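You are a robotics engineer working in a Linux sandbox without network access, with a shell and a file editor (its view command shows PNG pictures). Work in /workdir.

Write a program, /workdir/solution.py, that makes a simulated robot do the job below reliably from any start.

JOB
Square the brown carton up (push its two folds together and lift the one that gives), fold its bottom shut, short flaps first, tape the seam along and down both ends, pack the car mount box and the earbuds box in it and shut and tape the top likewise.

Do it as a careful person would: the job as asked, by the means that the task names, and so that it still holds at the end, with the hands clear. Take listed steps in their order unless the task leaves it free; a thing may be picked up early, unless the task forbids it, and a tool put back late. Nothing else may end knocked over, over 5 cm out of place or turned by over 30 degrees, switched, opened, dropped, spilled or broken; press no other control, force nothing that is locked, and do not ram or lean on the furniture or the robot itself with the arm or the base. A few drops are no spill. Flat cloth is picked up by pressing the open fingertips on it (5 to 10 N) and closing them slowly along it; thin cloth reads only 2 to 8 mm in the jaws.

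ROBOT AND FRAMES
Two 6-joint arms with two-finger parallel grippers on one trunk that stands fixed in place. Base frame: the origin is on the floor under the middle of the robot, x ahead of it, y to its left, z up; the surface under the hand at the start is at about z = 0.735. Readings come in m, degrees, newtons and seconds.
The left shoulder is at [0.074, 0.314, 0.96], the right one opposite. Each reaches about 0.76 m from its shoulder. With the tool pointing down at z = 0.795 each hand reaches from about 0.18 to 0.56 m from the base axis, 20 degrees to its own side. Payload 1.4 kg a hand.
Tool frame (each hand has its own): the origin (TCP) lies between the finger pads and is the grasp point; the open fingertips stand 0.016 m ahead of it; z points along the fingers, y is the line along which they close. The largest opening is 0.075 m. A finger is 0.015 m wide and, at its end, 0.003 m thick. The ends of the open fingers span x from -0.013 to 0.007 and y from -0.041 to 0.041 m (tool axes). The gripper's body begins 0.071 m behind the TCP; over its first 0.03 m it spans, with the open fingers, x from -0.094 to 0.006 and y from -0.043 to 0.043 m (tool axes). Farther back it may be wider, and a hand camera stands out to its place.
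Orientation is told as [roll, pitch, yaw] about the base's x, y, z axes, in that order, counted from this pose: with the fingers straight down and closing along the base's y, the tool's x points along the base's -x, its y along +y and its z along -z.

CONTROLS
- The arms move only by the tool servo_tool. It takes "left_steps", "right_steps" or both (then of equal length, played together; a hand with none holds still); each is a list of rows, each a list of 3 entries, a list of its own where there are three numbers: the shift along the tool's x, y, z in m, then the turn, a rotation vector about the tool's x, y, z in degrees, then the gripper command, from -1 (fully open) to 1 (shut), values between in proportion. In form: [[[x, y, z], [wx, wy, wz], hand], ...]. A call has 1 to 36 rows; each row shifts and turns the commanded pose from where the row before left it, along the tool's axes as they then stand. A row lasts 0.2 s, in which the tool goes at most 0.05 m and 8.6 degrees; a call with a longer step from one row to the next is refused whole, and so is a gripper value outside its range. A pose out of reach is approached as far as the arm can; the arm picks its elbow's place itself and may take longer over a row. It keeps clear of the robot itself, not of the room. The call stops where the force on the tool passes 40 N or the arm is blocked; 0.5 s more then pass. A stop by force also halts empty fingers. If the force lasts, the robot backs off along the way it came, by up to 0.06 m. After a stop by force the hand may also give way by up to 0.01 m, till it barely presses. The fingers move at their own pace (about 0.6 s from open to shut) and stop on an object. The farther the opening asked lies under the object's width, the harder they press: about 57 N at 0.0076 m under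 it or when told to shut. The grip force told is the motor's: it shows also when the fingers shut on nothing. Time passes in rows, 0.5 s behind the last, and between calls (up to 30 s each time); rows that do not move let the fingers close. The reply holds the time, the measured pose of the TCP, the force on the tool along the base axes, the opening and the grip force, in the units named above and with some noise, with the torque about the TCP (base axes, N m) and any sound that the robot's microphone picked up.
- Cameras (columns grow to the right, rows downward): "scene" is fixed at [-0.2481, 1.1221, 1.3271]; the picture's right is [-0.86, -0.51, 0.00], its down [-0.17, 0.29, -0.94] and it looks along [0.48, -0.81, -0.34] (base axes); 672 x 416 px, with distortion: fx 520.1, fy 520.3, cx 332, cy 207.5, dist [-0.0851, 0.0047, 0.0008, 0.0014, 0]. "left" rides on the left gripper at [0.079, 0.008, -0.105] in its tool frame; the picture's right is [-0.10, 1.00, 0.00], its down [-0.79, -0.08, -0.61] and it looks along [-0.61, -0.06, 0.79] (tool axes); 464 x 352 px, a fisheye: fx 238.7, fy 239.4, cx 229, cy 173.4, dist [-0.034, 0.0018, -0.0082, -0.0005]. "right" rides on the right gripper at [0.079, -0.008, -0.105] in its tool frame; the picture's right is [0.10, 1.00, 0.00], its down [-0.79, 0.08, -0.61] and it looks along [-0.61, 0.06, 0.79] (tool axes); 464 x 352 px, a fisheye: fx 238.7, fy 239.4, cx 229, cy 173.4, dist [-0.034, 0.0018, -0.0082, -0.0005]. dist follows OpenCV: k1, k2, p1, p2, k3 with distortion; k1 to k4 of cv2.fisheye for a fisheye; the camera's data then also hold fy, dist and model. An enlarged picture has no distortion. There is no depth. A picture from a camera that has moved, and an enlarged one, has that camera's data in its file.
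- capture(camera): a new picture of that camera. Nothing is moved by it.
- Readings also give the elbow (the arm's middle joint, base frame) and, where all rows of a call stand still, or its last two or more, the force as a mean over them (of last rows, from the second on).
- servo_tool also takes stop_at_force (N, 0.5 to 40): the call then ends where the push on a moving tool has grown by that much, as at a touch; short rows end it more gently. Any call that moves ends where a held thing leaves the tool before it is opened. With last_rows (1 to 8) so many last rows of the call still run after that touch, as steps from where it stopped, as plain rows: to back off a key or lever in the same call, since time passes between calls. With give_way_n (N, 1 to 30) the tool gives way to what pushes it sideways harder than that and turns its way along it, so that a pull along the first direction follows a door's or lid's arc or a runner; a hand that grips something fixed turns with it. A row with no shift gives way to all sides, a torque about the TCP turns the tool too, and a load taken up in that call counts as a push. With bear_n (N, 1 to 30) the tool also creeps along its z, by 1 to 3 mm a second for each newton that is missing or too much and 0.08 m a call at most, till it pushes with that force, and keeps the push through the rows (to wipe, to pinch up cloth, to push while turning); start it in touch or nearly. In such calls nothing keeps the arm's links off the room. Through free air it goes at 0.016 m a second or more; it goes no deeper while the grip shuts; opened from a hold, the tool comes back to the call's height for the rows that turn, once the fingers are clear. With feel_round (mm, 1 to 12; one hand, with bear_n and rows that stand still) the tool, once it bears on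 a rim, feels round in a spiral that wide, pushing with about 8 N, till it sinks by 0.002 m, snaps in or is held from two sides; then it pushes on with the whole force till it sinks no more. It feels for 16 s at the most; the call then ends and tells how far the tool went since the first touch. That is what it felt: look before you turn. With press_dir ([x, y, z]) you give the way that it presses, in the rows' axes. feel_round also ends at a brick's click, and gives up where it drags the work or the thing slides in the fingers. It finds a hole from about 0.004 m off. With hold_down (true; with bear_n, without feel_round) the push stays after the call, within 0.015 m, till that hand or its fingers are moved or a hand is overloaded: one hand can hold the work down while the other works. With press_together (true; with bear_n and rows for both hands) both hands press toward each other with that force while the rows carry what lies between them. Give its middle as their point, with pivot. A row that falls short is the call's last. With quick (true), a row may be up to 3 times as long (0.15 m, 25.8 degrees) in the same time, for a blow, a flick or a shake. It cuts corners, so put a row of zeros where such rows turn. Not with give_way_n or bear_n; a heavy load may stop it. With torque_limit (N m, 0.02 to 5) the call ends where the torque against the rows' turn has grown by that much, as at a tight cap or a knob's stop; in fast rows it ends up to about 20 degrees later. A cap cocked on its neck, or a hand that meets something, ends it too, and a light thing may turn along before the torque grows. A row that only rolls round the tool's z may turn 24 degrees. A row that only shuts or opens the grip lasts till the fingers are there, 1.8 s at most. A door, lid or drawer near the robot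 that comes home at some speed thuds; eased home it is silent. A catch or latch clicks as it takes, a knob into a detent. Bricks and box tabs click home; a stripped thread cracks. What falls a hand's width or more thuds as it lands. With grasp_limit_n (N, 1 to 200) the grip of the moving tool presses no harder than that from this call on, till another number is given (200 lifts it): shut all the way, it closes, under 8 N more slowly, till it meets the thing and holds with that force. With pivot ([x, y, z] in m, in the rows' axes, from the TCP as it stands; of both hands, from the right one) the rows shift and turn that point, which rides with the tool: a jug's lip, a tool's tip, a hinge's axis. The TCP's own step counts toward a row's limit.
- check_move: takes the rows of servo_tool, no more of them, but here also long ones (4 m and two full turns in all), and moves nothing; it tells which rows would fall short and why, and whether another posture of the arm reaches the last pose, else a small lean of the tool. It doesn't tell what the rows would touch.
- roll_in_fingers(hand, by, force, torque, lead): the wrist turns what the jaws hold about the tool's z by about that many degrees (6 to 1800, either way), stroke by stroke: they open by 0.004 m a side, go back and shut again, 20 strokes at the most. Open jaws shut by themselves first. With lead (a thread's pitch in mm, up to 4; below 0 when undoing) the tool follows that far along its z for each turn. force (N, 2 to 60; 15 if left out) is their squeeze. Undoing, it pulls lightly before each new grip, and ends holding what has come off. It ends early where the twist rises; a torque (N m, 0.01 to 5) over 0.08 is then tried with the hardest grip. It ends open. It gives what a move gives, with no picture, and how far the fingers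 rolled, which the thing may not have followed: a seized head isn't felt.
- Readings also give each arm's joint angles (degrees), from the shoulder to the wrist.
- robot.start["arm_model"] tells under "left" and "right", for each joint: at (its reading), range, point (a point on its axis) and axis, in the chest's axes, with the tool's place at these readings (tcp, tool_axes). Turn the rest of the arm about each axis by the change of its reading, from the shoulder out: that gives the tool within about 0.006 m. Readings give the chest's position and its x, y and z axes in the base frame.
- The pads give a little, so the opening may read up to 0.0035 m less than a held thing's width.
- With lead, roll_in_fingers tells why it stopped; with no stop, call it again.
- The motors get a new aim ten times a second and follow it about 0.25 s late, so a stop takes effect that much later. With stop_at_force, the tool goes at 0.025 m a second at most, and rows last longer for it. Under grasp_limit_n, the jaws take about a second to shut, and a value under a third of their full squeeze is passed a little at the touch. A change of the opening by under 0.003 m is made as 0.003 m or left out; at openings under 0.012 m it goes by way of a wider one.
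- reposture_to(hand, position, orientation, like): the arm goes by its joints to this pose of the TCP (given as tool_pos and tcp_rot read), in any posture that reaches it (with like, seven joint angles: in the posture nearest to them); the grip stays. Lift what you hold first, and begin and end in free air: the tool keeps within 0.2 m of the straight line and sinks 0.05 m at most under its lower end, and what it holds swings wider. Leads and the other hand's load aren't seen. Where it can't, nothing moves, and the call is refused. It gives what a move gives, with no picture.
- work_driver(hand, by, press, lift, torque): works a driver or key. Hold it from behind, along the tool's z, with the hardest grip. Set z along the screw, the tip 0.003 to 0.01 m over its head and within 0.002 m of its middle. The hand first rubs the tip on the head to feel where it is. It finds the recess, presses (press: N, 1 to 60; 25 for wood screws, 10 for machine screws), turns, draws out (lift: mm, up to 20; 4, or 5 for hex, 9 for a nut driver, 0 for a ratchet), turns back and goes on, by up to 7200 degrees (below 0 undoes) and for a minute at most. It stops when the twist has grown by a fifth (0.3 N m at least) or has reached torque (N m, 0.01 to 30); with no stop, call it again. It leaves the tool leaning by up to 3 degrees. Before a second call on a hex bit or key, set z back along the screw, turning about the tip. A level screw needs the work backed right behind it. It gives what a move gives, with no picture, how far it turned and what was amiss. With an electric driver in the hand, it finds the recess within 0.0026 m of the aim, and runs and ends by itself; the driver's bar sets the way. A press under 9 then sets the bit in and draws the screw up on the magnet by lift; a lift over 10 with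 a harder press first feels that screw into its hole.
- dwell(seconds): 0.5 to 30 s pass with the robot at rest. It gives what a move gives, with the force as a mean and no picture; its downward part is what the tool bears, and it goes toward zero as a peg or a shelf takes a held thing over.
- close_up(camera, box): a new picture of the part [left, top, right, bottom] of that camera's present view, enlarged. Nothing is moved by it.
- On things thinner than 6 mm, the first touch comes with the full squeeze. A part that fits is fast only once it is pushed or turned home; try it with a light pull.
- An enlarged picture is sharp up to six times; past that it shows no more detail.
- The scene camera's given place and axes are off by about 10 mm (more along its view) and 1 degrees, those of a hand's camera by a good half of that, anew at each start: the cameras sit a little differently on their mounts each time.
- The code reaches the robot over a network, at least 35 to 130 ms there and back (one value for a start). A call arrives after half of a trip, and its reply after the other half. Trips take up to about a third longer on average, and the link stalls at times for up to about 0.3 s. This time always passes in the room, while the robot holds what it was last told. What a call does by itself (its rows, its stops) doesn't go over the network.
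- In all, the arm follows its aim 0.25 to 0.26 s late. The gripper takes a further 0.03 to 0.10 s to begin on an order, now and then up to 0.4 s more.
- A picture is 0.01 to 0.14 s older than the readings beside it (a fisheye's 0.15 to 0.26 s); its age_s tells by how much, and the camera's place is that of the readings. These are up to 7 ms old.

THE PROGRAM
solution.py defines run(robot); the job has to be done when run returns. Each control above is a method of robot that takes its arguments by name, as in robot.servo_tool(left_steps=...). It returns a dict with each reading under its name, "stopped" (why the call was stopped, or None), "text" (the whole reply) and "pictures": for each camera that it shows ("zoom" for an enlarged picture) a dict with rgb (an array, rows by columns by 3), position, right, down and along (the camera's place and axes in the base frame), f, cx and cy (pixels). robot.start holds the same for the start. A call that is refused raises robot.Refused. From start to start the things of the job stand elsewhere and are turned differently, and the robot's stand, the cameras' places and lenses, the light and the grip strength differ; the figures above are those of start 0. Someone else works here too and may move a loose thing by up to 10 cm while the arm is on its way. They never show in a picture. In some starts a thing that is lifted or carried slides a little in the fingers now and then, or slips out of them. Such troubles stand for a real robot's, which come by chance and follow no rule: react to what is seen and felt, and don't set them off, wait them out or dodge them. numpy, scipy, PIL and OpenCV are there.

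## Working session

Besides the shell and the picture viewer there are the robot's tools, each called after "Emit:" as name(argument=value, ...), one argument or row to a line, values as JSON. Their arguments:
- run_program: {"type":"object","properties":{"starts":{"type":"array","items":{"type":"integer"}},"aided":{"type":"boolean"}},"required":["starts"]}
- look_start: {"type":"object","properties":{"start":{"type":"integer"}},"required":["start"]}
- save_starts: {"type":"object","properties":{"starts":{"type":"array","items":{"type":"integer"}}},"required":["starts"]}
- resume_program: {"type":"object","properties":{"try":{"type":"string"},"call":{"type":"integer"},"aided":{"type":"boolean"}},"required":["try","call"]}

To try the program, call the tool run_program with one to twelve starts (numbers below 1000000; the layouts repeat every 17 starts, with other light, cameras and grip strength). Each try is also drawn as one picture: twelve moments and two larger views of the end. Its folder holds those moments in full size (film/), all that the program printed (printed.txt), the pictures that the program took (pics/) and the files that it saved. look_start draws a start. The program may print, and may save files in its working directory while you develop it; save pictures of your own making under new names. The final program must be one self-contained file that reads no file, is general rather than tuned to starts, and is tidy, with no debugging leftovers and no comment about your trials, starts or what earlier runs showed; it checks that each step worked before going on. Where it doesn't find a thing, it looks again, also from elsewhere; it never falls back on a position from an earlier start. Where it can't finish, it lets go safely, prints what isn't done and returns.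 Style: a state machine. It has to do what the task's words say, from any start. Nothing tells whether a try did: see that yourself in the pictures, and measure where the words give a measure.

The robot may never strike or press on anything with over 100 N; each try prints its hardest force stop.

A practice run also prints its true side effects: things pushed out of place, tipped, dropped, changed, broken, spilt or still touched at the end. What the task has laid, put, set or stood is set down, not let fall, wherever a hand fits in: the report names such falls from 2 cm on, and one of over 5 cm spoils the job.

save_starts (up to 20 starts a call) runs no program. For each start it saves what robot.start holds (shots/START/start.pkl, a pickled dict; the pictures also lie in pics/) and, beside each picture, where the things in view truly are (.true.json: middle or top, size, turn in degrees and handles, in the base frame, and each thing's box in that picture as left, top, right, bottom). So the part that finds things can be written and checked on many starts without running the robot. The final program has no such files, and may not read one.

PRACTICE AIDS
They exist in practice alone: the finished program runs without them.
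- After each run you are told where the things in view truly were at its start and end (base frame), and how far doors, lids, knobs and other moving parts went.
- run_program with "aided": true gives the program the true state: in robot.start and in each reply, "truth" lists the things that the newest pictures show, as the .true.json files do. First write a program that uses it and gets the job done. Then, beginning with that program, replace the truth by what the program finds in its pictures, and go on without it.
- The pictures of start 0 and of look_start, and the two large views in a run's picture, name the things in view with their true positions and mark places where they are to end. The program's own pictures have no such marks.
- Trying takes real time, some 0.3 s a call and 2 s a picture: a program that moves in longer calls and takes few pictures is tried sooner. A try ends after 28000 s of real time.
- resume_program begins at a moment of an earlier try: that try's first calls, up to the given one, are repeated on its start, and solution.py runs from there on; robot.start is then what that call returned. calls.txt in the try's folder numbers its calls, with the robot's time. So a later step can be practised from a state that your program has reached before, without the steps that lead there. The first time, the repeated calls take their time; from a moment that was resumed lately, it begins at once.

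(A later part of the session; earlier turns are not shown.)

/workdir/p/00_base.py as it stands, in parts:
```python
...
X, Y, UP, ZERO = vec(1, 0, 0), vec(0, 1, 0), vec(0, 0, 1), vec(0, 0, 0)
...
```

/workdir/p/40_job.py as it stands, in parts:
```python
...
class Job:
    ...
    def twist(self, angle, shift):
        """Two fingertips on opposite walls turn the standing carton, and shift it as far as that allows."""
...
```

Emit:
run_program(
  starts=[0,1,2,4,5,7,8,10,12,13,14,16],
  aided=true,
)

```text
start 0: the program ran to its end; ended at 855 s after 495 calls; force stops 0; side effects: none; picture: runs/082_start0/film.png
truly, at the start (base frame, m): brown carton middle [0.435, -0.01, 0.743], turned -90.0 degrees; car mount box middle [0.335, 0.272, 0.765], turned -138.0 degrees; brown carton inside top [0.39, -0.01, 0.819], turned -90.0 degrees; earbuds box middle [0.555, 0.281, 0.757], turned 176.0 degrees; red tape gun middle [0.479, -0.436, 0.77], turned 10.0 degrees; brown carton right bottom flap middle [0.35, -0.196, 0.745], turned to -0.0 degrees (shut 90.0, open 0.0); brown carton back bottom flap middle [0.346, -0.16, 0.752], turned to 0.0 degrees (shut 90.0, open 0.0); short pink lead middle [0.519, 0.688, 0.737]; brown carton back wall middle [0.435, -0.16, 0.752], turned to 178.0 degrees (shut 90.0, open 0.0); short blue lead middle [0.519, 0.773, 0.737]; narrow pink plug middle [0.602, 0.669, 0.739], turned -90.0 degrees; brown carton back top flap middle [0.524, -0.16, 0.752], turned to 0.0 degrees (shut 90.0, open 0.0); wide pink plug middle [0.601, 0.709, 0.739], turned -90.0 degrees; short white lead middle [0.519, 0.858, 0.737]; narrow blue plug middle [0.602, 0.754, 0.739], turned -90.0 degrees; wide blue plug middle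 [0.601, 0.794, 0.739], turned -90.0 degrees
truly, at the end (base frame, m): brown carton middle [0.494, 0.009, 0.793], turned -88.0 degrees; earbuds box middle [0.555, 0.281, 0.757], turned 176.0 degrees; brown carton left wall middle [0.414, 0.115, 0.793], turned to 87.5 degrees (shut 90.0, open 0.0); brown carton right wall middle [0.421, -0.109, 0.793], turned to 87.5 degrees (shut 90.0, open 0.0); brown carton left top flap middle [0.416, 0.078, 0.833], turned to 101.4 degrees (shut 90.0, open 0.0); brown carton right top flap middle [0.418, -0.071, 0.833], turned to 101.0 degrees (shut 90.0, open 0.0); red tape gun middle [0.477, -0.434, 0.77], turned 10.0 degrees; brown carton back top flap middle [0.379, -0.001, 0.844], turned to 90.6 degrees (shut 90.0, open 0.0); brown carton back wall middle [0.341, -0.002, 0.793], turned to 92.5 degrees (shut 90.0, open 0.0); brown carton front top flap middle [0.456, 0.008, 0.844], turned to 90.6 degrees (shut 90.0, open 0.0); packing board middle [0.485, -0.086, 0.738], turned -90.0 degrees
truly, parts that move: brown carton right bottom flap turns from 90 (shut) to 0 (open) degrees: -0 at the start, -0 to 165.9 on the way, 96.4 at the end; brown carton back bottom flap turns from 90 (shut) to 0 (open) degrees: 0 at the start, -13.9 to 90.6 on the way, 90 at the end; brown carton back wall turns from 90 (shut) to 0 (open) degrees: 178 at the start, 45 to 178 on the way, 92.5 at the end; brown carton back top flap turns from 90 (shut) to 0 (open) degrees: 0 at the start, -10.6 to 90.6 on the way, 90.6 at the end; brown carton front top flap turns from 90 (shut) to 0 (open) degrees: 0 at the start, -3.1 to 90.6 on the way, 90.6 at the end; brown carton left top flap turns from 90 (shut) to 0 (open) degrees: 0 at the start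, 0 to 167.4 on the way, 101.4 at the end; brown carton left wall turns from 90 (shut) to 0 (open) degrees: 2 at the start, 2 to 135 on the way, 87.5 at the end; brown carton front bottom flap turns from 90 (shut) to 0 (open) degrees: 0 at the start, -2.8 to 90.6 on the way, 90 at the end

start 1: the program ran to its end; ended at 303 s after 169 calls; force stops 0; side effects: none; picture: runs/082_start1/film.png
truly, at the start (base frame, m): brown carton middle [0.494, -0.053, 0.743], turned -80.0 degrees; car mount box middle [0.368, 0.131, 0.765], turned 159.0 degrees; brown carton inside top [0.45, -0.06, 0.819], turned -80.0 degrees; earbuds box middle [0.564, 0.208, 0.757], turned -107.0 degrees; brown carton front bottom flap middle [0.407, -0.068, 0.743], turned to 0.0 degrees (shut 90.0, open 0.0); brown carton left bottom flap middle [0.405, -0.032, 0.749], turned to 0.0 degrees (shut 90.0, open 0.0); brown carton back bottom flap middle [0.432, -0.216, 0.752], turned to 0.0 degrees (shut 90.0, open 0.0); brown carton left wall middle [0.489, -0.018, 0.749], turned to 2.0 degrees (shut 90.0, open 0.0); brown carton back wall middle [0.52, -0.201, 0.752], turned to 178.0 degrees (shut 90.0, open 0.0); packing board middle [0.543, -0.145, 0.738], turned -90.0 degrees; brown carton left top flap middle [0.572, -0.004, 0.749], turned to 0.0 degrees (shut 90.0, open 0.0); brown carton front top flap middle [0.582, -0.038, 0.743], turned to 0.0 degrees (shut 90.0, open 0.0); brown carton back top flap middle [0.607, -0.186, 0.752], turned to 0.0 degrees (shut 90.0, open 0.0)
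truly, at the end (base frame, m): brown carton middle [0.357, -0.051, 0.867], turned -50.0 degrees; car mount box middle [0.373, 0.224, 0.765], turned -91.0 degrees; earbuds box middle [0.552, 0.242, 0.757], turned -178.0 degrees; brown carton right bottom flap middle [0.504, -0.13, 0.952], turned to 2.5 degrees (shut 90.0, open 0.0); brown carton front bottom flap middle [0.352, -0.055, 0.956], turned to -9.9 degrees (shut 90.0, open 0.0); brown carton right wall middle [0.505, -0.132, 0.867], turned to 53.1 degrees (shut 90.0, open 0.0); brown carton left bottom flap middle [0.363, 0.033, 0.952], turned to 11.3 degrees (shut 90.0, open 0.0); brown carton left wall middle [0.363, 0.04, 0.867], turned to 53.1 degrees (shut 90.0, open 0.0); brown carton right top flap middle [0.505, -0.133, 0.783], turned to -1.3 degrees (shut 90.0, open 0.0); brown carton back bottom flap middle [0.511, -0.039, 0.956], turned to -2.4 degrees (shut 90.0, open 0.0); brown carton front top flap middle [0.357, -0.051, 0.779], turned to -0.3 degrees (shut 90.0, open 0.0); brown carton back wall middle [0.51, -0.04, 0.867], turned to 126.9 degrees (shut 90.0, open 0.0); brown carton left top flap middle [0.363, 0.04, 0.783], turned to -0.0 degrees (shut 90.0, open 0.0); packing board middle [0.543, -0.145, 0.738], turned -90.0 degrees; red tape gun middle [0.538, -0.496, 0.77], turned 10.0 degrees; brown carton back top flap middle [0.51, -0.04, 0.779], turned to 0.1 degrees (shut 90.0, open 0.0)
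truly, parts that move: brown carton front bottom flap turns from 90 (shut) to 0 (open) degrees: 0 at the start, -24 to 0.1 on the way, -9.9 at the end; brown carton left bottom flap turns from 90 (shut) to 0 (open) degrees: 0 at the start, 0 to 26.1 on the way, 11.3 at the end; brown carton back bottom flap turns from 90 (shut) to 0 (open) degrees: 0 at the start, -14.6 to 5.5 on the way, -2.4 at the end; brown carton left wall turns from 90 (shut) to 0 (open) degrees: 2 at the start, 2 to 135 on the way, 53.1 at the end; brown carton back wall turns from 90 (shut) to 0 (open) degrees: 178 at the start, 45 to 178 on the way, 126.9 at the end; brown carton left top flap turns from 90 (shut) to 0 (open) degrees: 0 at the start, 0 to 0 on the way, -0 at the end; brown carton front top flap turns from 90 (shut) to 0 (open) degrees: 0 at the start, -12.3 to 9.3 on the way, -0.3 at the end; brown carton back top flap turns from 90 (shut) to 0 (open) degrees: 0 at the start, -2 to 10.8 on the way, 0.1 at the end

start 2: the program ran to its end; ended at 254 s after 146 calls; force stops 0; side effects: none; picture: runs/082_start2/film.png
truly, at the start (base frame, m): brown carton middle [0.44, -0.005, 0.743], turned -91.0 degrees; car mount box middle [0.344, 0.224, 0.765], turned 51.0 degrees; brown carton inside top [0.395, -0.004, 0.819], turned -91.0 degrees; earbuds box middle [0.566, 0.289, 0.757], turned 146.0 degrees; brown carton back bottom flap middle [0.349, -0.153, 0.752], turned to 0.0 degrees (shut 90.0, open 0.0); brown carton front bottom flap middle [0.351, -0.003, 0.743], turned to 0.0 degrees (shut 90.0, open 0.0); brown carton left bottom flap middle [0.355, 0.032, 0.749], turned to 0.0 degrees (shut 90.0, open 0.0); brown carton back wall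 middle [0.438, -0.155, 0.752], turned to 178.0 degrees (shut 90.0, open 0.0); brown carton left wall middle [0.44, 0.03, 0.749], turned to 2.0 degrees (shut 90.0, open 0.0); packing board middle [0.489, -0.08, 0.738], turned -91.0 degrees; brown carton back top flap middle [0.527, -0.156, 0.752], turned to 0.0 degrees (shut 90.0, open 0.0); brown carton left top flap middle [0.525, 0.029, 0.749], turned to 0.0 degrees (shut 90.0, open 0.0); brown carton front top flap middle [0.529, -0.006, 0.743], turned to 0.0 degrees (shut 90.0, open 0.0)
truly, at the end (base frame, m): brown carton middle [0.341, -0.002, 0.867], turned -56.0 degrees; car mount box middle [0.348, 0.266, 0.765], turned 90.0 degrees; earbuds box middle [0.551, 0.285, 0.757], turned 1.0 degrees; brown carton left bottom flap middle [0.357, 0.098, 0.951], turned to 17.1 degrees (shut 90.0, open 0.0); brown carton left wall middle [0.355, 0.109, 0.867], turned to 68.9 degrees (shut 90.0, open 0.0); brown carton right bottom flap middle [0.477, -0.077, 0.952], turned to 2.2 degrees (shut 90.0, open 0.0); brown carton left top flap middle [0.355, 0.109, 0.783], turned to -0.0 degrees (shut 90.0, open 0.0); brown carton right wall middle [0.477, -0.078, 0.867], turned to 68.9 degrees (shut 90.0, open 0.0); red tape gun middle [0.478, -0.431, 0.77], turned 9.0 degrees; brown carton front bottom flap middle [0.33, -0.01, 0.954], turned to -21.8 degrees (shut 90.0, open 0.0); brown carton back bottom flap middle [0.493, 0.034, 0.956], turned to -3.3 degrees (shut 90.0, open 0.0); brown carton right top flap middle [0.477, -0.079, 0.783], turned to -1.2 degrees (shut 90.0, open 0.0); brown carton back wall middle [0.491, 0.033, 0.867], turned to 111.1 degrees (shut 90.0, open 0.0); packing board middle [0.489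, -0.08, 0.738], turned -91.0 degrees; brown carton front top flap middle [0.341, -0.003, 0.779], turned to -0.8 degrees (shut 90.0, open 0.0); brown carton back top flap middle [0.49, 0.032, 0.779], turned to 1.0 degrees (shut 90.0, open 0.0)
truly, parts that move: brown carton back bottom flap turns from 90 (shut) to 0 (open) degrees: 0 at the start, -15.4 to 4.5 on the way, -3.3 at the end; brown carton front bottom flap turns from 90 (shut) to 0 (open) degrees: 0 at the start, -37.5 to 0.6 on the way, -21.8 at the end; brown carton left bottom flap turns from 90 (shut) to 0 (open) degrees: 0 at the start, 0 to 34.1 on the way, 17.1 at the end; brown carton back wall turns from 90 (shut) to 0 (open) degrees: 178 at the start, 45 to 178 on the way, 111.1 at the end; brown carton left wall turns from 90 (shut) to 0 (open) degrees: 2 at the start, 2 to 135 on the way, 68.9 at the end; brown carton back top flap turns from 90 (shut) to 0 (open) degrees: 0 at the start, -1 to 4.8 on the way, 1 at the end; brown carton left top flap turns from 90 (shut) to 0 (open) degrees: 0 at the start, 0 to 0 on the way, -0 at the end; brown carton front top flap turns from 90 (shut) to 0 (open) degrees: 0 at the start, -7.4 to 9.4 on the way, -0.8 at the end

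start 4: the program ran to its end; ended at 1043 s after 630 calls; force stops 0; side effects: none; picture: runs/082_start4/film.png
truly, at the start (base frame, m): brown carton middle [0.335, -0.168, 0.743], turned -101.0 degrees; car mount box middle [0.334, 0.076, 0.765], turned -123.0 degrees; brown carton inside top [0.291, -0.16, 0.819], turned -101.0 degrees; earbuds box middle [0.406, 0.219, 0.757], turned 39.0 degrees; brown carton back wall middle [0.307, -0.316, 0.752], turned to 178.0 degrees (shut 90.0, open 0.0); brown carton back bottom flap middle [0.22, -0.299, 0.752], turned to 0.0 degrees (shut 90.0, open 0.0); brown carton left wall middle [0.341, -0.134, 0.749], turned to 2.0 degrees (shut 90.0, open 0.0); brown carton back top flap middle [0.394, -0.332, 0.752], turned to 0.0 degrees (shut 90.0, open 0.0); brown carton front bottom flap middle [0.247, -0.152, 0.743], turned to 0.0 degrees (shut 90.0, open 0.0); packing board middle [0.393, -0.18, 0.738], turned -89.0 degrees; brown carton left bottom flap middle [0.258, -0.118, 0.749], turned to 0.0 degrees (shut 90.0, open 0.0); brown carton front top flap middle [0.422, -0.185, 0.743], turned to 0.0 degrees (shut 90.0, open 0.0); brown carton left top flap middle [0.425, -0.149, 0.749], turned to 0.0 degrees (shut 90.0, open 0.0); red tape gun middle [0.391, -0.531, 0.77], turned 11.0 degrees
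truly, at the end (base frame, m): brown carton middle [0.51, -0.002, 0.793], turned -88.0 degrees; packing board middle [0.394, -0.18, 0.738], turned -89.0 degrees; brown carton right wall middle [0.436, -0.117, 0.793], turned to 89.1 degrees (shut 90.0, open 0.0); brown carton right top flap middle [0.435, -0.08, 0.833], turned to 100.3 degrees (shut 90.0, open 0.0); brown carton left wall middle [0.43, 0.106, 0.793], turned to 89.1 degrees (shut 90.0, open 0.0); brown carton left top flap middle [0.432, 0.069, 0.831], turned to 103.8 degrees (shut 90.0, open 0.0); red tape gun middle [0.389, -0.529, 0.77], turned 12.0 degrees; brown carton back top flap middle [0.395, -0.008, 0.843], turned to 90.8 degrees (shut 90.0, open 0.0); brown carton back wall middle [0.356, -0.009, 0.793], turned to 90.9 degrees (shut 90.0, open 0.0); brown carton front top flap middle [0.472, -0.003, 0.843], turned to 91.0 degrees (shut 90.0, open 0.0); short pink lead middle [0.419, 0.638, 0.737]; narrow pink plug middle [0.502, 0.619, 0.739], turned -90.0 degrees
truly, parts that move: brown carton back wall turns from 90 (shut) to 0 (open) degrees: 178 at the start, 45 to 178 on the way, 90.9 at the end; brown carton back bottom flap turns from 90 (shut) to 0 (open) degrees: 0 at the start, -15 to 91 on the way, 90 at the end; brown carton left wall turns from 90 (shut) to 0 (open) degrees: 2 at the start, 2 to 135 on the way, 89.1 at the end; brown carton back top flap turns from 90 (shut) to 0 (open) degrees: 0 at the start, -11.4 to 90.9 on the way, 90.8 at the end; brown carton front bottom flap turns from 90 (shut) to 0 (open) degrees: 0 at the start, -7 to 90.9 on the way, 90 at the end; brown carton left bottom flap turns from 90 (shut) to 0 (open) degrees: 0 at the start, 0 to 166.9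 on the way, 97.8 at the end; brown carton front top flap turns from 90 (shut) to 0 (open) degrees: 0 at the start, -3.9 to 91 on the way, 91 at the end; brown carton left top flap turns from 90 (shut) to 0 (open) degrees: 0 at the start, 0 to 168 on the way, 103.8 at the end

start 5: the program ran to its end; ended at 855 s after 532 calls; force stops 0; side effects: none; picture: runs/082_start5/film.png
truly, at the start (base frame, m): brown carton middle [0.491, -0.187, 0.743], turned -61.0 degrees; car mount box middle [0.366, 0.139, 0.765], turned -159.0 degrees; brown carton inside top [0.453, -0.209, 0.819], turned -61.0 degrees; earbuds box middle [0.404, 0.02, 0.757], turned 107.0 degrees; brown carton left bottom flap middle [0.4, -0.198, 0.749], turned to 0.0 degrees (shut 90.0, open 0.0); brown carton front bottom flap middle [0.414, -0.231, 0.743], turned to 0.0 degrees (shut 90.0, open 0.0); brown carton back bottom flap middle [0.488, -0.361, 0.752], turned to 0.0 degrees (shut 90.0, open 0.0); brown carton left wall middle [0.474, -0.156, 0.749], turned to 2.0 degrees (shut 90.0, open 0.0); brown carton right bottom flap middle [0.508, -0.39, 0.745], turned to -0.0 degrees (shut 90.0, open 0.0); packing board middle [0.536, -0.216, 0.738], turned -91.0 degrees; brown carton back wall middle [0.565, -0.317, 0.752], turned to 178.0 degrees (shut 90.0, open 0.0); brown carton left top flap middle [0.548, -0.115, 0.749], turned to 0.0 degrees (shut 90.0, open 0.0); brown carton front top flap middle [0.569, -0.143, 0.743], turned to 0.0 degrees (shut 90.0, open 0.0); short pink lead middle [0.569, 0.588, 0.737]; brown carton back top flap middle [0.642, -0.274, 0.752], turned to 0.0 degrees (shut 90.0, open 0.0); red tape gun middle [0.525, -0.566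, 0.77], turned 9.0 degrees
truly, at the end (base frame, m): brown carton middle [0.517, 0.006, 0.793], turned -88.0 degrees; brown carton right wall middle [0.445, -0.112, 0.793], turned to 87.6 degrees (shut 90.0, open 0.0); brown carton left wall middle [0.435, 0.111, 0.793], turned to 87.6 degrees (shut 90.0, open 0.0); brown carton right top flap middle [0.442, -0.075, 0.833], turned to 100.2 degrees (shut 90.0, open 0.0); brown carton left top flap middle [0.438, 0.074, 0.832], turned to 102.5 degrees (shut 90.0, open 0.0); packing board middle [0.537, -0.216, 0.738], turned -91.0 degrees; brown carton back top flap middle [0.402, -0.005, 0.844], turned to 90.3 degrees (shut 90.0, open 0.0); brown carton back wall middle [0.363, -0.007, 0.793], turned to 92.4 degrees (shut 90.0, open 0.0); brown carton front top flap middle [0.478, 0.004, 0.844], turned to 90.6 degrees (shut 90.0, open 0.0); red tape gun middle [0.534, -0.567, 0.77], turned 9.0 degrees; short pink lead middle [0.569, 0.588, 0.737]
truly, parts that move: brown carton left bottom flap turns from 90 (shut) to 0 (open) degrees: 0 at the start, -0.1 to 168.2 on the way, 98.5 at the end; brown carton front bottom flap turns from 90 (shut) to 0 (open) degrees: 0 at the start, -5.8 to 90.7 on the way, 90 at the end; brown carton back bottom flap turns from 90 (shut) to 0 (open) degrees: 0 at the start, -14.3 to 90.6 on the way, 90 at the end; brown carton left wall turns from 90 (shut) to 0 (open) degrees: 2 at the start, 2 to 135 on the way, 87.6 at the end; brown carton right bottom flap turns from 90 (shut) to 0 (open) degrees: -0 at the start, -0 to 166.6 on the way, 96.9 at the end; brown carton back wall turns from 90 (shut) to 0 (open) degrees: 178 at the start, 45 to 178 on the way, 92.4 at the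 end; brown carton left top flap turns from 90 (shut) to 0 (open) degrees: 0 at the start, 0 to 169.1 on the way, 102.5 at the end; brown carton front top flap turns from 90 (shut) to 0 (open) degrees: 0 at the start, -3.3 to 90.7 on the way, 90.6 at the end

start 7: the program ran to its end; ended at 1163 s after 698 calls; force stops 0; side effects: none; picture: runs/082_start7/film.png
truly, at the start (base frame, m): brown carton middle [0.486, -0.017, 0.743], turned -90.0 degrees; car mount box middle [0.583, 0.193, 0.765], turned 132.0 degrees; brown carton inside top [0.441, -0.017, 0.819], turned -90.0 degrees; earbuds box middle [0.436, 0.303, 0.757], turned 115.0 degrees; red tape gun middle [0.533, -0.442, 0.77], turned 10.0 degrees; brown carton back bottom flap middle [0.398, -0.167, 0.752], turned to 0.0 degrees (shut 90.0, open 0.0); brown carton back wall middle [0.487, -0.167, 0.752], turned to 178.0 degrees (shut 90.0, open 0.0)
truly, at the end (base frame, m): brown carton middle [0.523, -0.002, 0.793], turned -90.0 degrees; brown carton right wall middle [0.446, -0.117, 0.793], turned to 87.5 degrees (shut 90.0, open 0.0); brown carton right top flap middle [0.444, -0.079, 0.834], turned to 99.5 degrees (shut 90.0, open 0.0); brown carton left wall middle [0.446, 0.107, 0.793], turned to 87.5 degrees (shut 90.0, open 0.0); brown carton left top flap middle [0.448, 0.07, 0.832], turned to 102.1 degrees (shut 90.0, open 0.0); red tape gun middle [0.531, -0.442, 0.77], turned 11.0 degrees; brown carton back top flap middle [0.407, -0.008, 0.844], turned to 89.9 degrees (shut 90.0, open 0.0); brown carton back wall middle [0.369, -0.008, 0.793], turned to 92.5 degrees (shut 90.0, open 0.0); brown carton front top flap middle [0.485, -0.002, 0.844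], turned to 90.6 degrees (shut 90.0, open 0.0); packing board middle [0.537, -0.092, 0.738], turned -90.0 degrees
truly, parts that move: brown carton back bottom flap turns from 90 (shut) to 0 (open) degrees: 0 at the start, -15 to 90.6 on the way, 90 at the end; brown carton back wall turns from 90 (shut) to 0 (open) degrees: 178 at the start, 45 to 178 on the way, 92.5 at the end; brown carton back top flap turns from 90 (shut) to 0 (open) degrees: 0 at the start, -10.6 to 90.6 on the way, 89.9 at the end; brown carton front top flap turns from 90 (shut) to 0 (open) degrees: 0 at the start, -2.9 to 90.6 on the way, 90.6 at the end; brown carton front bottom flap turns from 90 (shut) to 0 (open) degrees: 0 at the start, -7.9 to 90.6 on the way, 90 at the end; brown carton left wall turns from 90 (shut) to 0 (open) degrees: 2 at the start, 2 to 135 on the way, 87.5 at the end; brown carton left top flap turns from 90 (shut) to 0 (open) degrees: 0 at the start, 0 to 168.8 on the way, 102.1 at the end; brown carton left bottom flap turns from 90 (shut) to 0 (open) degrees: 0 at the start, 0 to 167.6 on the way, 98 at the end

start 8: the program ran to its end; ended at 305 s after 176 calls; force stops 0; side effects: none; picture: runs/082_start8/film.png
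truly, at the start (base frame, m): brown carton middle [0.475, 0.018, 0.743], turned -83.0 degrees; car mount box middle [0.473, 0.197, 0.765], turned -72.0 degrees; brown carton inside top [0.431, 0.012, 0.819], turned -83.0 degrees; earbuds box middle [0.594, 0.204, 0.757], turned 74.0 degrees; brown carton left bottom flap middle [0.386, 0.042, 0.749], turned to 0.0 degrees (shut 90.0, open 0.0); brown carton left wall middle [0.471, 0.053, 0.749], turned to 2.0 degrees (shut 90.0, open 0.0); brown carton front bottom flap middle [0.387, 0.007, 0.743], turned to 0.0 degrees (shut 90.0, open 0.0); red tape gun middle [0.531, -0.477, 0.77], turned 11.0 degrees; brown carton left top flap middle [0.555, 0.063, 0.749], turned to 0.0 degrees (shut 90.0, open 0.0); brown carton back bottom flap middle [0.405, -0.142, 0.752], turned to 0.0 degrees (shut 90.0, open 0.0); brown carton back wall middle [0.493, -0.131, 0.752], turned to 178.0 degrees (shut 90.0, open 0.0); packing board middle [0.531, -0.126, 0.738], turned -89.0 degrees
truly, at the end (base frame, m): brown carton middle [0.319, -0.062, 0.867], turned -49.0 degrees; car mount box middle [0.45, 0.241, 0.765], turned -91.0 degrees; earbuds box middle [0.489, 0.408, 0.751], turned 91.0 degrees; brown carton right bottom flap middle [0.467, -0.134, 0.952], turned to 1.8 degrees (shut 90.0, open 0.0); brown carton front bottom flap middle [0.308, -0.071, 0.953], turned to -22.9 degrees (shut 90.0, open 0.0); brown carton right wall middle [0.467, -0.135, 0.867], turned to 56.6 degrees (shut 90.0, open 0.0); brown carton right top flap middle [0.467, -0.136, 0.783], turned to -1.2 degrees (shut 90.0, open 0.0); brown carton left bottom flap middle [0.323, 0.024, 0.951], turned to 15.8 degrees (shut 90.0, open 0.0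); brown carton back bottom flap middle [0.471, -0.038, 0.956], turned to -1.3 degrees (shut 90.0, open 0.0); brown carton left wall middle [0.322, 0.035, 0.867], turned to 56.6 degrees (shut 90.0, open 0.0); brown carton front top flap middle [0.319, -0.061, 0.779], turned to 0.3 degrees (shut 90.0, open 0.0); brown carton back wall middle [0.47, -0.039, 0.867], turned to 123.4 degrees (shut 90.0, open 0.0); brown carton left top flap middle [0.322, 0.034, 0.783], turned to 1.1 degrees (shut 90.0, open 0.0); red tape gun middle [0.531, -0.477, 0.77], turned 11.0 degrees; brown carton back top flap middle [0.47, -0.039, 0.779], turned to 0.7 degrees (shut 90.0, open 0.0); packing board middle [0.531, -0.126, 0.738], turned -89.0 degrees
truly, parts that move: brown carton left bottom flap turns from 90 (shut) to 0 (open) degrees: 0 at the start, 0 to 31.7 on the way, 15.8 at the end; brown carton left wall turns from 90 (shut) to 0 (open) degrees: 2 at the start, 2 to 135 on the way, 56.6 at the end; brown carton front bottom flap turns from 90 (shut) to 0 (open) degrees: 0 at the start, -43.5 to 0.1 on the way, -22.9 at the end; brown carton left top flap turns from 90 (shut) to 0 (open) degrees: 0 at the start, 0 to 2.2 on the way, 1.1 at the end; brown carton back bottom flap turns from 90 (shut) to 0 (open) degrees: 0 at the start, -14.8 to 7.1 on the way, -1.3 at the end; brown carton back wall turns from 90 (shut) to 0 (open) degrees: 178 at the start, 45 to 178 on the way, 123.4 at the end; brown carton back top flap turns from 90 (shut) to 0 (open) degrees: 0 at the start, -1.6 to 6.4 on the way, 0.7 at the end; brown carton right wall turns from 90 (shut) to 0 (open) degrees: 2 at the start, 2 to 135 on the way, 56.6 at the end

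start 10: the program ran to its end; ended at 539 s after 266 calls; force stops 1, the hardest at 40 N; side effects: none; picture: runs/082_start10/film.png
truly, at the start (base frame, m): brown carton middle [0.321, -0.188, 0.743], turned -11.0 degrees; car mount box middle [0.289, 0.134, 0.765], turned -74.0 degrees; brown carton inside top [0.312, -0.231, 0.819], turned -11.0 degrees; earbuds box middle [0.412, 0.028, 0.757], turned -9.0 degrees; brown carton left bottom flap middle [0.27, -0.264, 0.749], turned to 0.0 degrees (shut 90.0, open 0.0); brown carton front bottom flap middle [0.304, -0.275, 0.743], turned to 0.0 degrees (shut 90.0, open 0.0); brown carton left wall middle [0.286, -0.181, 0.749], turned to 2.0 degrees (shut 90.0, open 0.0); packing board middle [0.381, -0.247, 0.738], turned -90.0 degrees; brown carton left top flap middle [0.302, -0.098, 0.749], turned to 0.0 degrees (shut 90.0, open 0.0); brown carton back bottom flap middle [0.451, -0.303, 0.752], turned to 0.0 degrees (shut 90.0, open 0.0); brown carton front top flap middle [0.337, -0.1, 0.743], turned to 0.0 degrees (shut 90.0, open 0.0); brown carton back wall middle [0.468, -0.216, 0.752], turned to 178.0 degrees (shut 90.0, open 0.0); short pink lead middle [0.419, 0.538, 0.737]; brown carton back top flap middle [0.485, -0.129, 0.752], turned to 0.0 degrees (shut 90.0, open 0.0); brown carton right top flap middle [0.518, -0.139, 0.745], turned to -0.0 degrees (shut 90.0, open 0.0); narrow pink plug middle [0.502, 0.519, 0.739], turned -90.0 degrees
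truly, at the end (base frame, m): brown carton middle [0.449, -0.061, 0.743], turned -85.0 degrees; car mount box middle [0.245, 0.139, 0.765], turned -30.0 degrees; brown carton inside top [0.405, -0.065, 0.819], turned -85.0 degrees; earbuds box middle [0.403, 0.277, 0.751], turned 89.0 degrees; brown carton back bottom flap middle [0.373, -0.209, 0.798], turned to 0.3 degrees (shut 90.0, open 0.0); brown carton right bottom flap middle [0.381, -0.249, 0.768], turned to -0.2 degrees (shut 90.0, open 0.0); brown carton back wall middle [0.462, -0.201, 0.798], turned to 160.0 degrees (shut 90.0, open 0.0); packing board middle [0.381, -0.246, 0.738], turned -90.0 degrees; brown carton back top flap middle [0.55, -0.194, 0.798], turned to 0.0 degrees (shut 90.0, open 0.0); brown carton front bottom flap middle [0.361, -0.069, 0.743], turned to 0.1 degrees (shut 90.0, open 0.0); brown carton left bottom flap middle [0.361, -0.029, 0.772], turned to -0.0 degrees (shut 90.0, open 0.0); short pink lead middle [0.419, 0.538, 0.737]; brown carton left wall middle [0.446, -0.021, 0.772], turned to 20.0 degrees (shut 90.0, open 0.0); narrow pink plug middle [0.502, 0.519, 0.739], turned -90.0 degrees; red tape gun middle [0.374, -0.598, 0.77], turned 10.0 degrees; wide pink plug middle [0.501, 0.559, 0.739], turned -90.0 degrees
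truly, parts that move: brown carton left bottom flap turns from 90 (shut) to 0 (open) degrees: 0 at the start, 0 to 0 on the way, -0 at the end; brown carton front bottom flap turns from 90 (shut) to 0 (open) degrees: 0 at the start, 0 to 0.3 on the way, 0.1 at the end; brown carton left wall turns from 90 (shut) to 0 (open) degrees: 2 at the start, 2 to 78.4 on the way, 20 at the end; brown carton left top flap turns from 90 (shut) to 0 (open) degrees: 0 at the start, 0 to 0.5 on the way, 0.1 at the end; brown carton back bottom flap turns from 90 (shut) to 0 (open) degrees: 0 at the start, 0 to 0.6 on the way, 0.3 at the end; brown carton front top flap turns from 90 (shut) to 0 (open) degrees: 0 at the start, 0 to 0.6 on the way, 0.3 at the end; brown carton back wall turns from 90 (shut) to 0 (open) degrees: 178 at the start, 101.6 to 178 on the way, 160 at the end; brown carton back top flap turns from 90 (shut) to 0 (open) degrees: 0 at the start, 0 to 0 on the way, 0 at the end

start 12: the program ran to its end; ended at 316 s after 177 calls; force stops 0; side effects: none; picture: runs/082_start12/film.png
truly, at the start (base frame, m): brown carton middle [0.327, -0.257, 0.743], turned -14.0 degrees; car mount box middle [0.261, 0.039, 0.765], turned 18.0 degrees; brown carton inside top [0.316, -0.3, 0.819], turned -14.0 degrees; earbuds box middle [0.416, -0.012, 0.757], turned -47.0 degrees; brown carton left bottom flap middle [0.272, -0.331, 0.749], turned to 0.0 degrees (shut 90.0, open 0.0); brown carton front bottom flap middle [0.305, -0.343, 0.743], turned to 0.0 degrees (shut 90.0, open 0.0); brown carton left wall middle [0.293, -0.249, 0.749], turned to 2.0 degrees (shut 90.0, open 0.0); packing board middle [0.387, -0.32, 0.738], turned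 -89.0 degrees; brown carton left top flap middle [0.313, -0.166, 0.749], turned to 0.0 degrees (shut 90.0, open 0.0); brown carton front top flap middle [0.348, -0.171, 0.743], turned to 0.0 degrees (shut 90.0, open 0.0); short pink lead middle [0.418, 0.488, 0.737]; brown carton back bottom flap middle [0.451, -0.38, 0.752], turned to 0.0 degrees (shut 90.0, open 0.0); brown carton back wall middle [0.472, -0.293, 0.752], turned to 178.0 degrees (shut 90.0, open 0.0); narrow pink plug middle [0.502, 0.469, 0.739], turned -90.0 degrees; brown carton back top flap middle [0.494, -0.207, 0.752], turned to 0.0 degrees (shut 90.0, open 0.0); wide pink plug middle [0.501, 0.509, 0.739], turned -90.0 degrees
truly, at the end (base frame, m): brown carton middle [0.372, -0.082, 0.743], turned -60.0 degrees; car mount box middle [0.307, 0.218, 0.759], turned 90.0 degrees; earbuds box middle [0.447, 0.217, 0.751], turned -89.0 degrees; brown carton right bottom flap middle [0.353, -0.219, 0.819], turned to 0.0 degrees (shut 90.0, open 0.0); brown carton back bottom flap middle [0.292, -0.121, 0.897], turned to -1.3 degrees (shut 90.0, open 0.0); brown carton right wall middle [0.426, -0.176, 0.82], turned to 92.5 degrees (shut 90.0, open 0.0); brown carton back wall middle [0.369, -0.077, 0.896], turned to 87.5 degrees (shut 90.0, open 0.0); packing board middle [0.387, -0.32, 0.738], turned -89.0 degrees; brown carton right top flap middle [0.5, -0.134, 0.819], turned to 0.0 degrees (shut 90.0, open 0.0); brown carton left top flap middle [0.388, 0.06, 0.82], turned to 0.2 degrees (shut 90.0, open 0.0); brown carton front bottom flap middle [0.295, -0.127, 0.744], turned to 1.1 degrees (shut 90.0, open 0.0); brown carton back top flap middle [0.446, -0.032, 0.896], turned to 0.0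 degrees (shut 90.0, open 0.0); short pink lead middle [0.418, 0.488, 0.737]; brown carton left wall middle [0.314, 0.017, 0.82], turned to 92.5 degrees (shut 90.0, open 0.0); brown carton left bottom flap middle [0.241, -0.026, 0.82], turned to 1.1 degrees (shut 90.0, open 0.0); narrow pink plug middle [0.502, 0.469, 0.739], turned -90.0 degrees
truly, parts that move: brown carton left bottom flap turns from 90 (shut) to 0 (open) degrees: 0 at the start, 0 to 5.2 on the way, 1.1 at the end; brown carton front bottom flap turns from 90 (shut) to 0 (open) degrees: 0 at the start, 0 to 1.3 on the way, 1.1 at the end; brown carton left wall turns from 90 (shut) to 0 (open) degrees: 2 at the start, 2 to 135 on the way, 92.5 at the end; brown carton left top flap turns from 90 (shut) to 0 (open) degrees: 0 at the start, 0 to 0.4 on the way, 0.2 at the end; brown carton front top flap turns from 90 (shut) to 0 (open) degrees: 0 at the start, 0 to 0.9 on the way, 0.9 at the end; brown carton back bottom flap turns from 90 (shut) to 0 (open) degrees: 0 at the start, -4.2 to 0.6 on the way, -1.3 at the end; brown carton back wall turns from 90 (shut) to 0 (open) degrees: 178 at the start, 45 to 178 on the way, 87.5 at the end; brown carton back top flap turns from 90 (shut) to 0 (open) degrees: 0 at the start, 0 to 0 on the way, 0 at the end

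start 13: the program ran to its end; ended at 260 s after 140 calls; force stops 0; side effects: none; picture: runs/082_start13/film.png
truly, at the start (base frame, m): brown carton middle [0.487, -0.161, 0.743], turned -89.0 degrees; car mount box middle [0.374, 0.132, 0.765], turned -52.0 degrees; brown carton inside top [0.443, -0.162, 0.819], turned -89.0 degrees; earbuds box middle [0.58, 0.041, 0.757], turned -157.0 degrees; brown carton back bottom flap middle [0.4, -0.312, 0.752], turned to 0.0 degrees (shut 90.0, open 0.0); brown carton front bottom flap middle [0.399, -0.162, 0.743], turned to 0.0 degrees (shut 90.0, open 0.0); brown carton left bottom flap middle [0.402, -0.127, 0.749], turned to 0.0 degrees (shut 90.0, open 0.0); brown carton right bottom flap middle [0.404, -0.347, 0.745], turned to -0.0 degrees (shut 90.0, open 0.0); brown carton back wall middle [0.489, -0.311, 0.752], turned to 178.0 degrees (shut 90.0, open 0.0); brown carton left wall middle [0.487, -0.126, 0.749], turned to 2.0 degrees (shut 90.0, open 0.0); brown carton right wall middle [0.489, -0.346, 0.745], turned to 2.0 degrees (shut 90.0, open 0.0); packing board middle [0.538, -0.236, 0.738], turned -89.0 degrees; brown carton back top flap middle [0.578, -0.31, 0.752], turned to 0.0 degrees (shut 90.0, open 0.0); brown carton front top flap middle [0.576, -0.16, 0.743], turned to 0.0 degrees (shut 90.0, open 0.0); brown carton left top flap middle [0.572, -0.125, 0.749], turned to 0.0 degrees (shut 90.0, open 0.0); brown carton right top flap middle [0.574, -0.345, 0.745], turned to -0.0 degrees (shut 90.0, open 0.0)
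truly, at the end (base frame, m): brown carton middle [0.486, -0.016, 0.743], turned -82.0 degrees; car mount box middle [0.371, 0.289, 0.759], turned -90.0 degrees; brown carton inside top [0.442, -0.022, 0.819], turned -82.0 degrees; earbuds box middle [0.505, 0.289, 0.751], turned -95.0 degrees; brown carton back bottom flap middle [0.418, -0.169, 0.794], turned to 0.0 degrees (shut 90.0, open 0.0); brown carton right bottom flap middle [0.428, -0.208, 0.767], turned to 0.0 degrees (shut 90.0, open 0.0); brown carton back wall middle [0.506, -0.157, 0.794], turned to 161.6 degrees (shut 90.0, open 0.0); brown carton right wall middle [0.512, -0.196, 0.767], turned to 18.4 degrees (shut 90.0, open 0.0); packing board middle [0.538, -0.236, 0.738], turned -89.0 degrees; brown carton back top flap middle [0.594, -0.144, 0.794], turned to 0.0 degrees (shut 90.0, open 0.0); brown carton right top flap middle [0.596, -0.184, 0.767], turned to -0.0 degrees (shut 90.0, open 0.0); brown carton front bottom flap middle [0.399, -0.028, 0.743], turned to 0.9 degrees (shut 90.0, open 0.0); brown carton left bottom flap middle [0.397, 0.011, 0.771], turned to -0.6 degrees (shut 90.0, open 0.0); brown carton left wall middle [0.481, 0.023, 0.77], turned to 18.4 degrees (shut 90.0, open 0.0); brown carton left top flap middle [0.565, 0.035, 0.77], turned to 0.0 degrees (shut 90.0, open 0.0); red tape gun middle [0.536, -0.587, 0.77], turned 11.0 degrees
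truly, parts that move: brown carton back bottom flap turns from 90 (shut) to 0 (open) degrees: 0 at the start, 0 to 0 on the way, 0 at the end; brown carton front bottom flap turns from 90 (shut) to 0 (open) degrees: 0 at the start, 0 to 1 on the way, 0.9 at the end; brown carton left bottom flap turns from 90 (shut) to 0 (open) degrees: 0 at the start, -0.6 to 0 on the way, -0.6 at the end; brown carton right bottom flap turns from 90 (shut) to 0 (open) degrees: -0 at the start, -0 to 0.1 on the way, 0 at the end; brown carton back wall turns from 90 (shut) to 0 (open) degrees: 178 at the start, 145.1 to 178 on the way, 161.6 at the end; brown carton left wall turns from 90 (shut) to 0 (open) degrees: 2 at the start, 2 to 34.9 on the way, 18.4 at the end; brown carton right wall turns from 90 (shut) to 0 (open) degrees: 2 at the start, 2 to 34.9 on the way, 18.4 at the end; brown carton back top flap turns from 90 (shut) to 0 (open) degrees: 0 at the start, 0 to 0 on the way, 0 at the end

start 14: the program ran to its end; ended at 1026 s after 630 calls; force stops 0; side effects: earbuds box was let fall 2 cm into its place; picture: runs/082_start14/film.png
truly, at the start (base frame, m): brown carton middle [0.368, -0.108, 0.743], turned -85.0 degrees; car mount box middle [0.334, 0.151, 0.765], turned -102.0 degrees; brown carton inside top [0.323, -0.111, 0.819], turned -85.0 degrees; earbuds box middle [0.473, 0.083, 0.757], turned 105.0 degrees; brown carton left bottom flap middle [0.28, -0.08, 0.749], turned to 0.0 degrees (shut 90.0, open 0.0); brown carton front bottom flap middle [0.279, -0.115, 0.743], turned to 0.0 degrees (shut 90.0, open 0.0); brown carton left wall middle [0.365, -0.073, 0.749], turned to 2.0 degrees (shut 90.0, open 0.0);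 brown carton back bottom flap middle [0.292, -0.265, 0.752], turned to 0.0 degrees (shut 90.0, open 0.0); brown carton back wall middle [0.38, -0.257, 0.752], turned to 178.0 degrees (shut 90.0, open 0.0); brown carton left top flap middle [0.449, -0.066, 0.749], turned to 0.0 degrees (shut 90.0, open 0.0); brown carton front top flap middle [0.456, -0.1, 0.743], turned to 0.0 degrees (shut 90.0, open 0.0); packing board middle [0.435, -0.246, 0.738], turned -91.0 degrees; brown carton back top flap middle [0.469, -0.25, 0.752], turned to 0.0 degrees (shut 90.0, open 0.0); short pink lead middle [0.468, 0.538, 0.737]; short blue lead middle [0.468, 0.623, 0.737]; narrow pink plug middle [0.552, 0.519, 0.739], turned -90.0 degrees
truly, at the end (base frame, m): brown carton middle [0.515, -0.036, 0.793], turned -89.0 degrees; earbuds box middle [0.315, 0.038, 0.757], turned 88.0 degrees; brown carton right top flap middle [0.438, -0.115, 0.833], turned to 100.2 degrees (shut 90.0, open 0.0); brown carton right wall middle [0.44, -0.153, 0.793], turned to 87.4 degrees (shut 90.0, open 0.0); packing board middle [0.436, -0.246, 0.738], turned -91.0 degrees; brown carton back top flap middle [0.4, -0.045, 0.844], turned to 90.5 degrees (shut 90.0, open 0.0); brown carton back wall middle [0.361, -0.045, 0.793], turned to 92.6 degrees (shut 90.0, open 0.0); brown carton left wall middle [0.436, 0.071, 0.793], turned to 87.4 degrees (shut 90.0, open 0.0); brown carton left top flap middle [0.439, 0.034, 0.834], turned to 99.4 degrees (shut 90.0, open 0.0); brown carton front top flap middle [0.477, -0.037, 0.844], turned to 90.5 degrees (shut 90.0, open 0.0); short pink lead middle [0.468, 0.538, 0.737]; red tape gun middle [0.425, -0.595, 0.77], turned 10.0 degrees; narrow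 pink plug middle [0.552, 0.519, 0.739], turned -90.0 degrees; wide pink plug middle [0.551, 0.559, 0.739], turned -90.0 degrees; short blue lead middle [0.468, 0.623, 0.737]; narrow blue plug middle [0.552, 0.604, 0.739], turned -90.0 degrees
truly, parts that move: brown carton left bottom flap turns from 90 (shut) to 0 (open) degrees: 0 at the start, 0 to 167.2 on the way, 97.4 at the end; brown carton front bottom flap turns from 90 (shut) to 0 (open) degrees: 0 at the start, -8.3 to 90.6 on the way, 90 at the end; brown carton left wall turns from 90 (shut) to 0 (open) degrees: 2 at the start, 2 to 135 on the way, 87.4 at the end; brown carton back bottom flap turns from 90 (shut) to 0 (open) degrees: 0 at the start, -14.2 to 90.6 on the way, 90 at the end; brown carton back wall turns from 90 (shut) to 0 (open) degrees: 178 at the start, 45 to 178 on the way, 92.6 at the end; brown carton left top flap turns from 90 (shut) to 0 (open) degrees: 0 at the start, 0 to 164.1 on the way, 99.4 at the end; brown carton front top flap turns from 90 (shut) to 0 (open) degrees: 0 at the start, -4.3 to 90.6 on the way, 90.5 at the end; brown carton back top flap turns from 90 (shut) to 0 (open) degrees: 0 at the start, -12.3 to 90.6 on the way, 90.5 at the end

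start 16: the program ran to its end; ended at 646 s after 401 calls; force stops 0; side effects: earbuds box was dropped, not set down; earbuds box was let fall 7 cm into its place; picture: runs/082_start16/film.png
truly, at the start (base frame, m): brown carton middle [0.378, -0.056, 0.743], turned -30.0 degrees; car mount box middle [0.293, 0.186, 0.765], turned 4.0 degrees; brown carton inside top [0.356, -0.095, 0.819], turned -30.0 degrees; earbuds box middle [0.478, 0.186, 0.757], turned -22.0 degrees; red tape gun middle [0.42, -0.529, 0.77], turned 10.0 degrees; short pink lead middle [0.468, 0.638, 0.737]; brown carton back bottom flap middle [0.464, -0.208, 0.752], turned to 0.0 degrees (shut 90.0, open 0.0); short blue lead middle [0.468, 0.723, 0.737]; narrow pink plug middle [0.552, 0.619, 0.739], turned -90.0 degrees; packing board middle [0.425, -0.178, 0.738], turned -90.0 degrees; brown carton right bottom flap middle [0.497, -0.222, 0.745], turned to -0.0 degrees (shut 90.0, open 0.0); brown carton front bottom flap middle [0.334, -0.134, 0.743], turned to 0.0 degrees (shut 90.0, open 0.0); brown carton left bottom flap middle [0.305, -0.113, 0.749], turned to 0.0 degrees (shut 90.0, open 0.0); wide pink plug middle [0.551, 0.659, 0.739], turned -90.0 degrees; narrow blue plug middle [0.552, 0.704, 0.739], turned -90.0 degrees
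truly, at the end (base frame, m): brown carton middle [0.356, -0.044, 0.867], turned -84.0 degrees; car mount box middle [0.294, 0.21, 0.765], turned 121.0 degrees; brown carton inside top [0.433, -0.037, 0.912], turned -84.0 degrees; earbuds box middle [0.494, 0.226, 0.757], turned -89.0 degrees; brown carton right wall middle [0.445, -0.15, 0.867], turned to 88.4 degrees (shut 90.0, open 0.0); brown carton right bottom flap middle [0.442, -0.112, 0.906], turned to 101.7 degrees (shut 90.0, open 0.0); brown carton left wall middle [0.422, 0.073, 0.867], turned to 88.4 degrees (shut 90.0, open 0.0); brown carton right top flap middle [0.444, -0.15, 0.783], turned to -0.1 degrees (shut 90.0, open 0.0); brown carton front bottom flap middle [0.394, -0.041, 0.918], turned to 90.7 degrees (shut 90.0, open 0.0); packing board middle [0.425, -0.178, 0.738], turned -90.0 degrees; brown carton left bottom flap middle [0.424, 0.035, 0.907], turned to 101.2 degrees (shut 90.0, open 0.0); brown carton back bottom flap middle [0.472, -0.036, 0.918], turned to 90.7 degrees (shut 90.0, open 0.0); brown carton left top flap middle [0.422, 0.072, 0.783], turned to 0.5 degrees (shut 90.0, open 0.0); brown carton front top flap middle [0.356, -0.044, 0.779], turned to -0.1 degrees (shut 90.0, open 0.0); red tape gun middle [0.42, -0.528, 0.77], turned 11.0 degrees; brown carton back wall middle [0.51, -0.032, 0.867], turned to 91.6 degrees (shut 90.0, open 0.0)
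truly, parts that move: brown carton back bottom flap turns from 90 (shut) to 0 (open) degrees: 0 at the start, -14.3 to 90.8 on the way, 90.7 at the end; brown carton right bottom flap turns from 90 (shut) to 0 (open) degrees: -0 at the start, -0.1 to 167.2 on the way, 101.7 at the end; brown carton front bottom flap turns from 90 (shut) to 0 (open) degrees: 0 at the start, -3.9 to 90.7 on the way, 90.7 at the end; brown carton left bottom flap turns from 90 (shut) to 0 (open) degrees: 0 at the start, 0 to 166.8 on the way, 101.2 at the end; brown carton back wall turns from 90 (shut) to 0 (open) degrees: 178 at the start, 45 to 178 on the way, 91.6 at the end; brown carton back top flap turns from 90 (shut) to 0 (open) degrees: 0 at the start, 0 to 5.4 on the way, 1.3 at the end; brown carton right top flap turns from 90 (shut) to 0 (open) degrees: -0 at the start, -0.1 to -0 on the way, -0.1 at the end; brown carton left wall turns from 90 (shut) to 0 (open) degrees: 2 at the start, 2 to 135 on the way, 88.4 at the end
```

```bash
cd /workdir
cat > brief.sh <<'E'
#!/bin/bash
# brief.sh RUN : states and troubles of each start
for d in runs/$1_start*; do echo "## ${d#runs/}: $(grep -E '^== |^TROUBLE|^Not done|^STOPPED' $d/log.txt | sed -E 's/^== ([a-z_]*) t=[0-9]* call ([0-9]*)/\1:\2/; s/^TROUBLE t=[0-9]* call ([0-9]*) (.*)/[!\1 \2]/; s/fold_short_flaps/fs/; s/fold_long_flaps/fl/; s/ease_creases/ease/; s/place_flat/pf/;s/survey:0//;s/make_room:[0-9]*//; s/^Not done.*/GAVE UP/' | cut -c1-70 | tr '\n' ' ')"; done
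E
chmod +x brief.sh; ./brief.sh 082
```

```text
## 082_start0:   pf:34 square:37 ease:50 tip_up:61 fs:72 fl:81 turn_gun:102 tape:120 spin:170 tape:194 turn_over:247 tip_up:256 pack:267 pack:290 [!317 the left hand does not reach [0.56 0.26 0.85]] fs:323 fl:332 tape:351 spin:403 tape:427 return_gun:477 end:495 
## 082_start1:   pf:50 square:61 ease:73 tip_up:84 fs:95 [!113 the carton is not seen as it should stand] GAVE UP end:169 
## 082_start10:   pf:50 square:82 STOPPED 140.9 stopped in row 1 (right hand): the force on the tool pas [!94 stopped in row 1 (right hand): the force on the tool passed its l pf:108 square:111 ease:122 [!148 the carton is not seen as it should stand] ease:156 [!168 the carton is not seen as it should stand] pf:176 square:179 ease:188 [!214 the carton is not seen as it should stand] pf:222 square:225 ease:234 [!261 the carton is not seen as it should stand] GAVE UP end:266 
## 082_start12:   pf:50 square:79 ease:93 tip_up:104 [!115 the carton did not come to stand] tip_up:123 [!134 the carton did not come to stand] tip_up:142 [!153 the carton did not come to stand] tip_up:161 [!172 the carton did not come to stand] GAVE UP end:177 
## 082_start13:   pf:50 square:70 STOPPED 123.4 stopped in row 15 (right hand): the arm was blocked; the [!84 stopped in row 15 (right hand): the arm was blocked; the commande GAVE UP end:140 
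## 082_start14:   pf:50 square:73 ease:85 tip_up:96 fs:107 fl:116 turn_gun:136 tape:154 spin:204 tape:244 turn_over:294 tip_up:303 pack:314 pack:337 fs:366 fl:375 tape:398 spin:455 tape:514 [!535 the roller has left its way] tape:551 return_gun:612 end:630 
## 082_start16:   STOPPED 112.2 stopped in row 3 (left hand): the held thing left the to [!71 stopped in row 3 (left hand): the held thing left the tool; the c  [!88 the earbuds box was missed]  pf:132 square:151 ease:169 tip_up:180 fs:191 fl:200 turn_gun:220 tape:238 [!259 the roller has left its way] tape:275 [!296 the roller has left its way] tape:312 [!333 the roller has left its way] tape:349 [!370 the roller has left its way] return_gun:383 GAVE UP end:401 
## 082_start2:   pf:61 square:64 ease:77 tip_up:88 fs:99 [!108 the short flaps do not go down] fs:119 [!119 the right hand does not reach [ 0.49 -0.1   1.03]] fs:130 [!130 the right hand does not reach [ 0.49 -0.1   1.03]] fs:141 [!141 the right hand does not reach [ 0.49 -0.1   1.03]] GAVE UP end:146 
## 082_start4:   [!44 the earbuds box was missed]  pf:69 square:102 ease:111 [!123 the carton is not seen as it should stand] pf:131 square:134 ease:147 tip_up:158 fs:169 fl:178 turn_gun:198 tape:216 spin:266 tape:306 turn_over:356 tip_up:365 pack:376 pack:399 fs:422 fl:431 tape:451 spin:501 tape:525 [!546 the roller has left its way] tape:562 return_gun:612 end:630 
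## 082_start5:   pf:50 square:61 ease:78 tip_up:89 fs:100 fl:109 turn_gun:129 tape:147 spin:197 tape:238 turn_over:292 tip_up:301 pack:312 pack:335 fs:358 fl:367 tape:387 spin:439 tape:463 return_gun:514 end:532 
## 082_start7:   pf:34 square:45 ease:57 tip_up:68 fs:79 fl:88 turn_gun:108 tape:126 spin:176 tape:200 turn_over:254 tip_up:263 pack:274 pack:297 fs:320 fl:329 tape:350 [!371 the roller has left its way] tape:387 [!408 the roller has left its way] tape:424 [!445 the roller has left its way] tape:461 spin:511 tape:535 [!556 the roller has left its way] tape:572 [!593 the roller has left its way] tape:609 [!630 the roller has left its way] tape:646 [!667 the roller has left its way] return_gun:680 GAVE UP end:698 
## 082_start8:   pf:50 square:73 ease:86 tip_up:97 fs:108 [!120 the short flaps do not go down] GAVE UP end:176 
```

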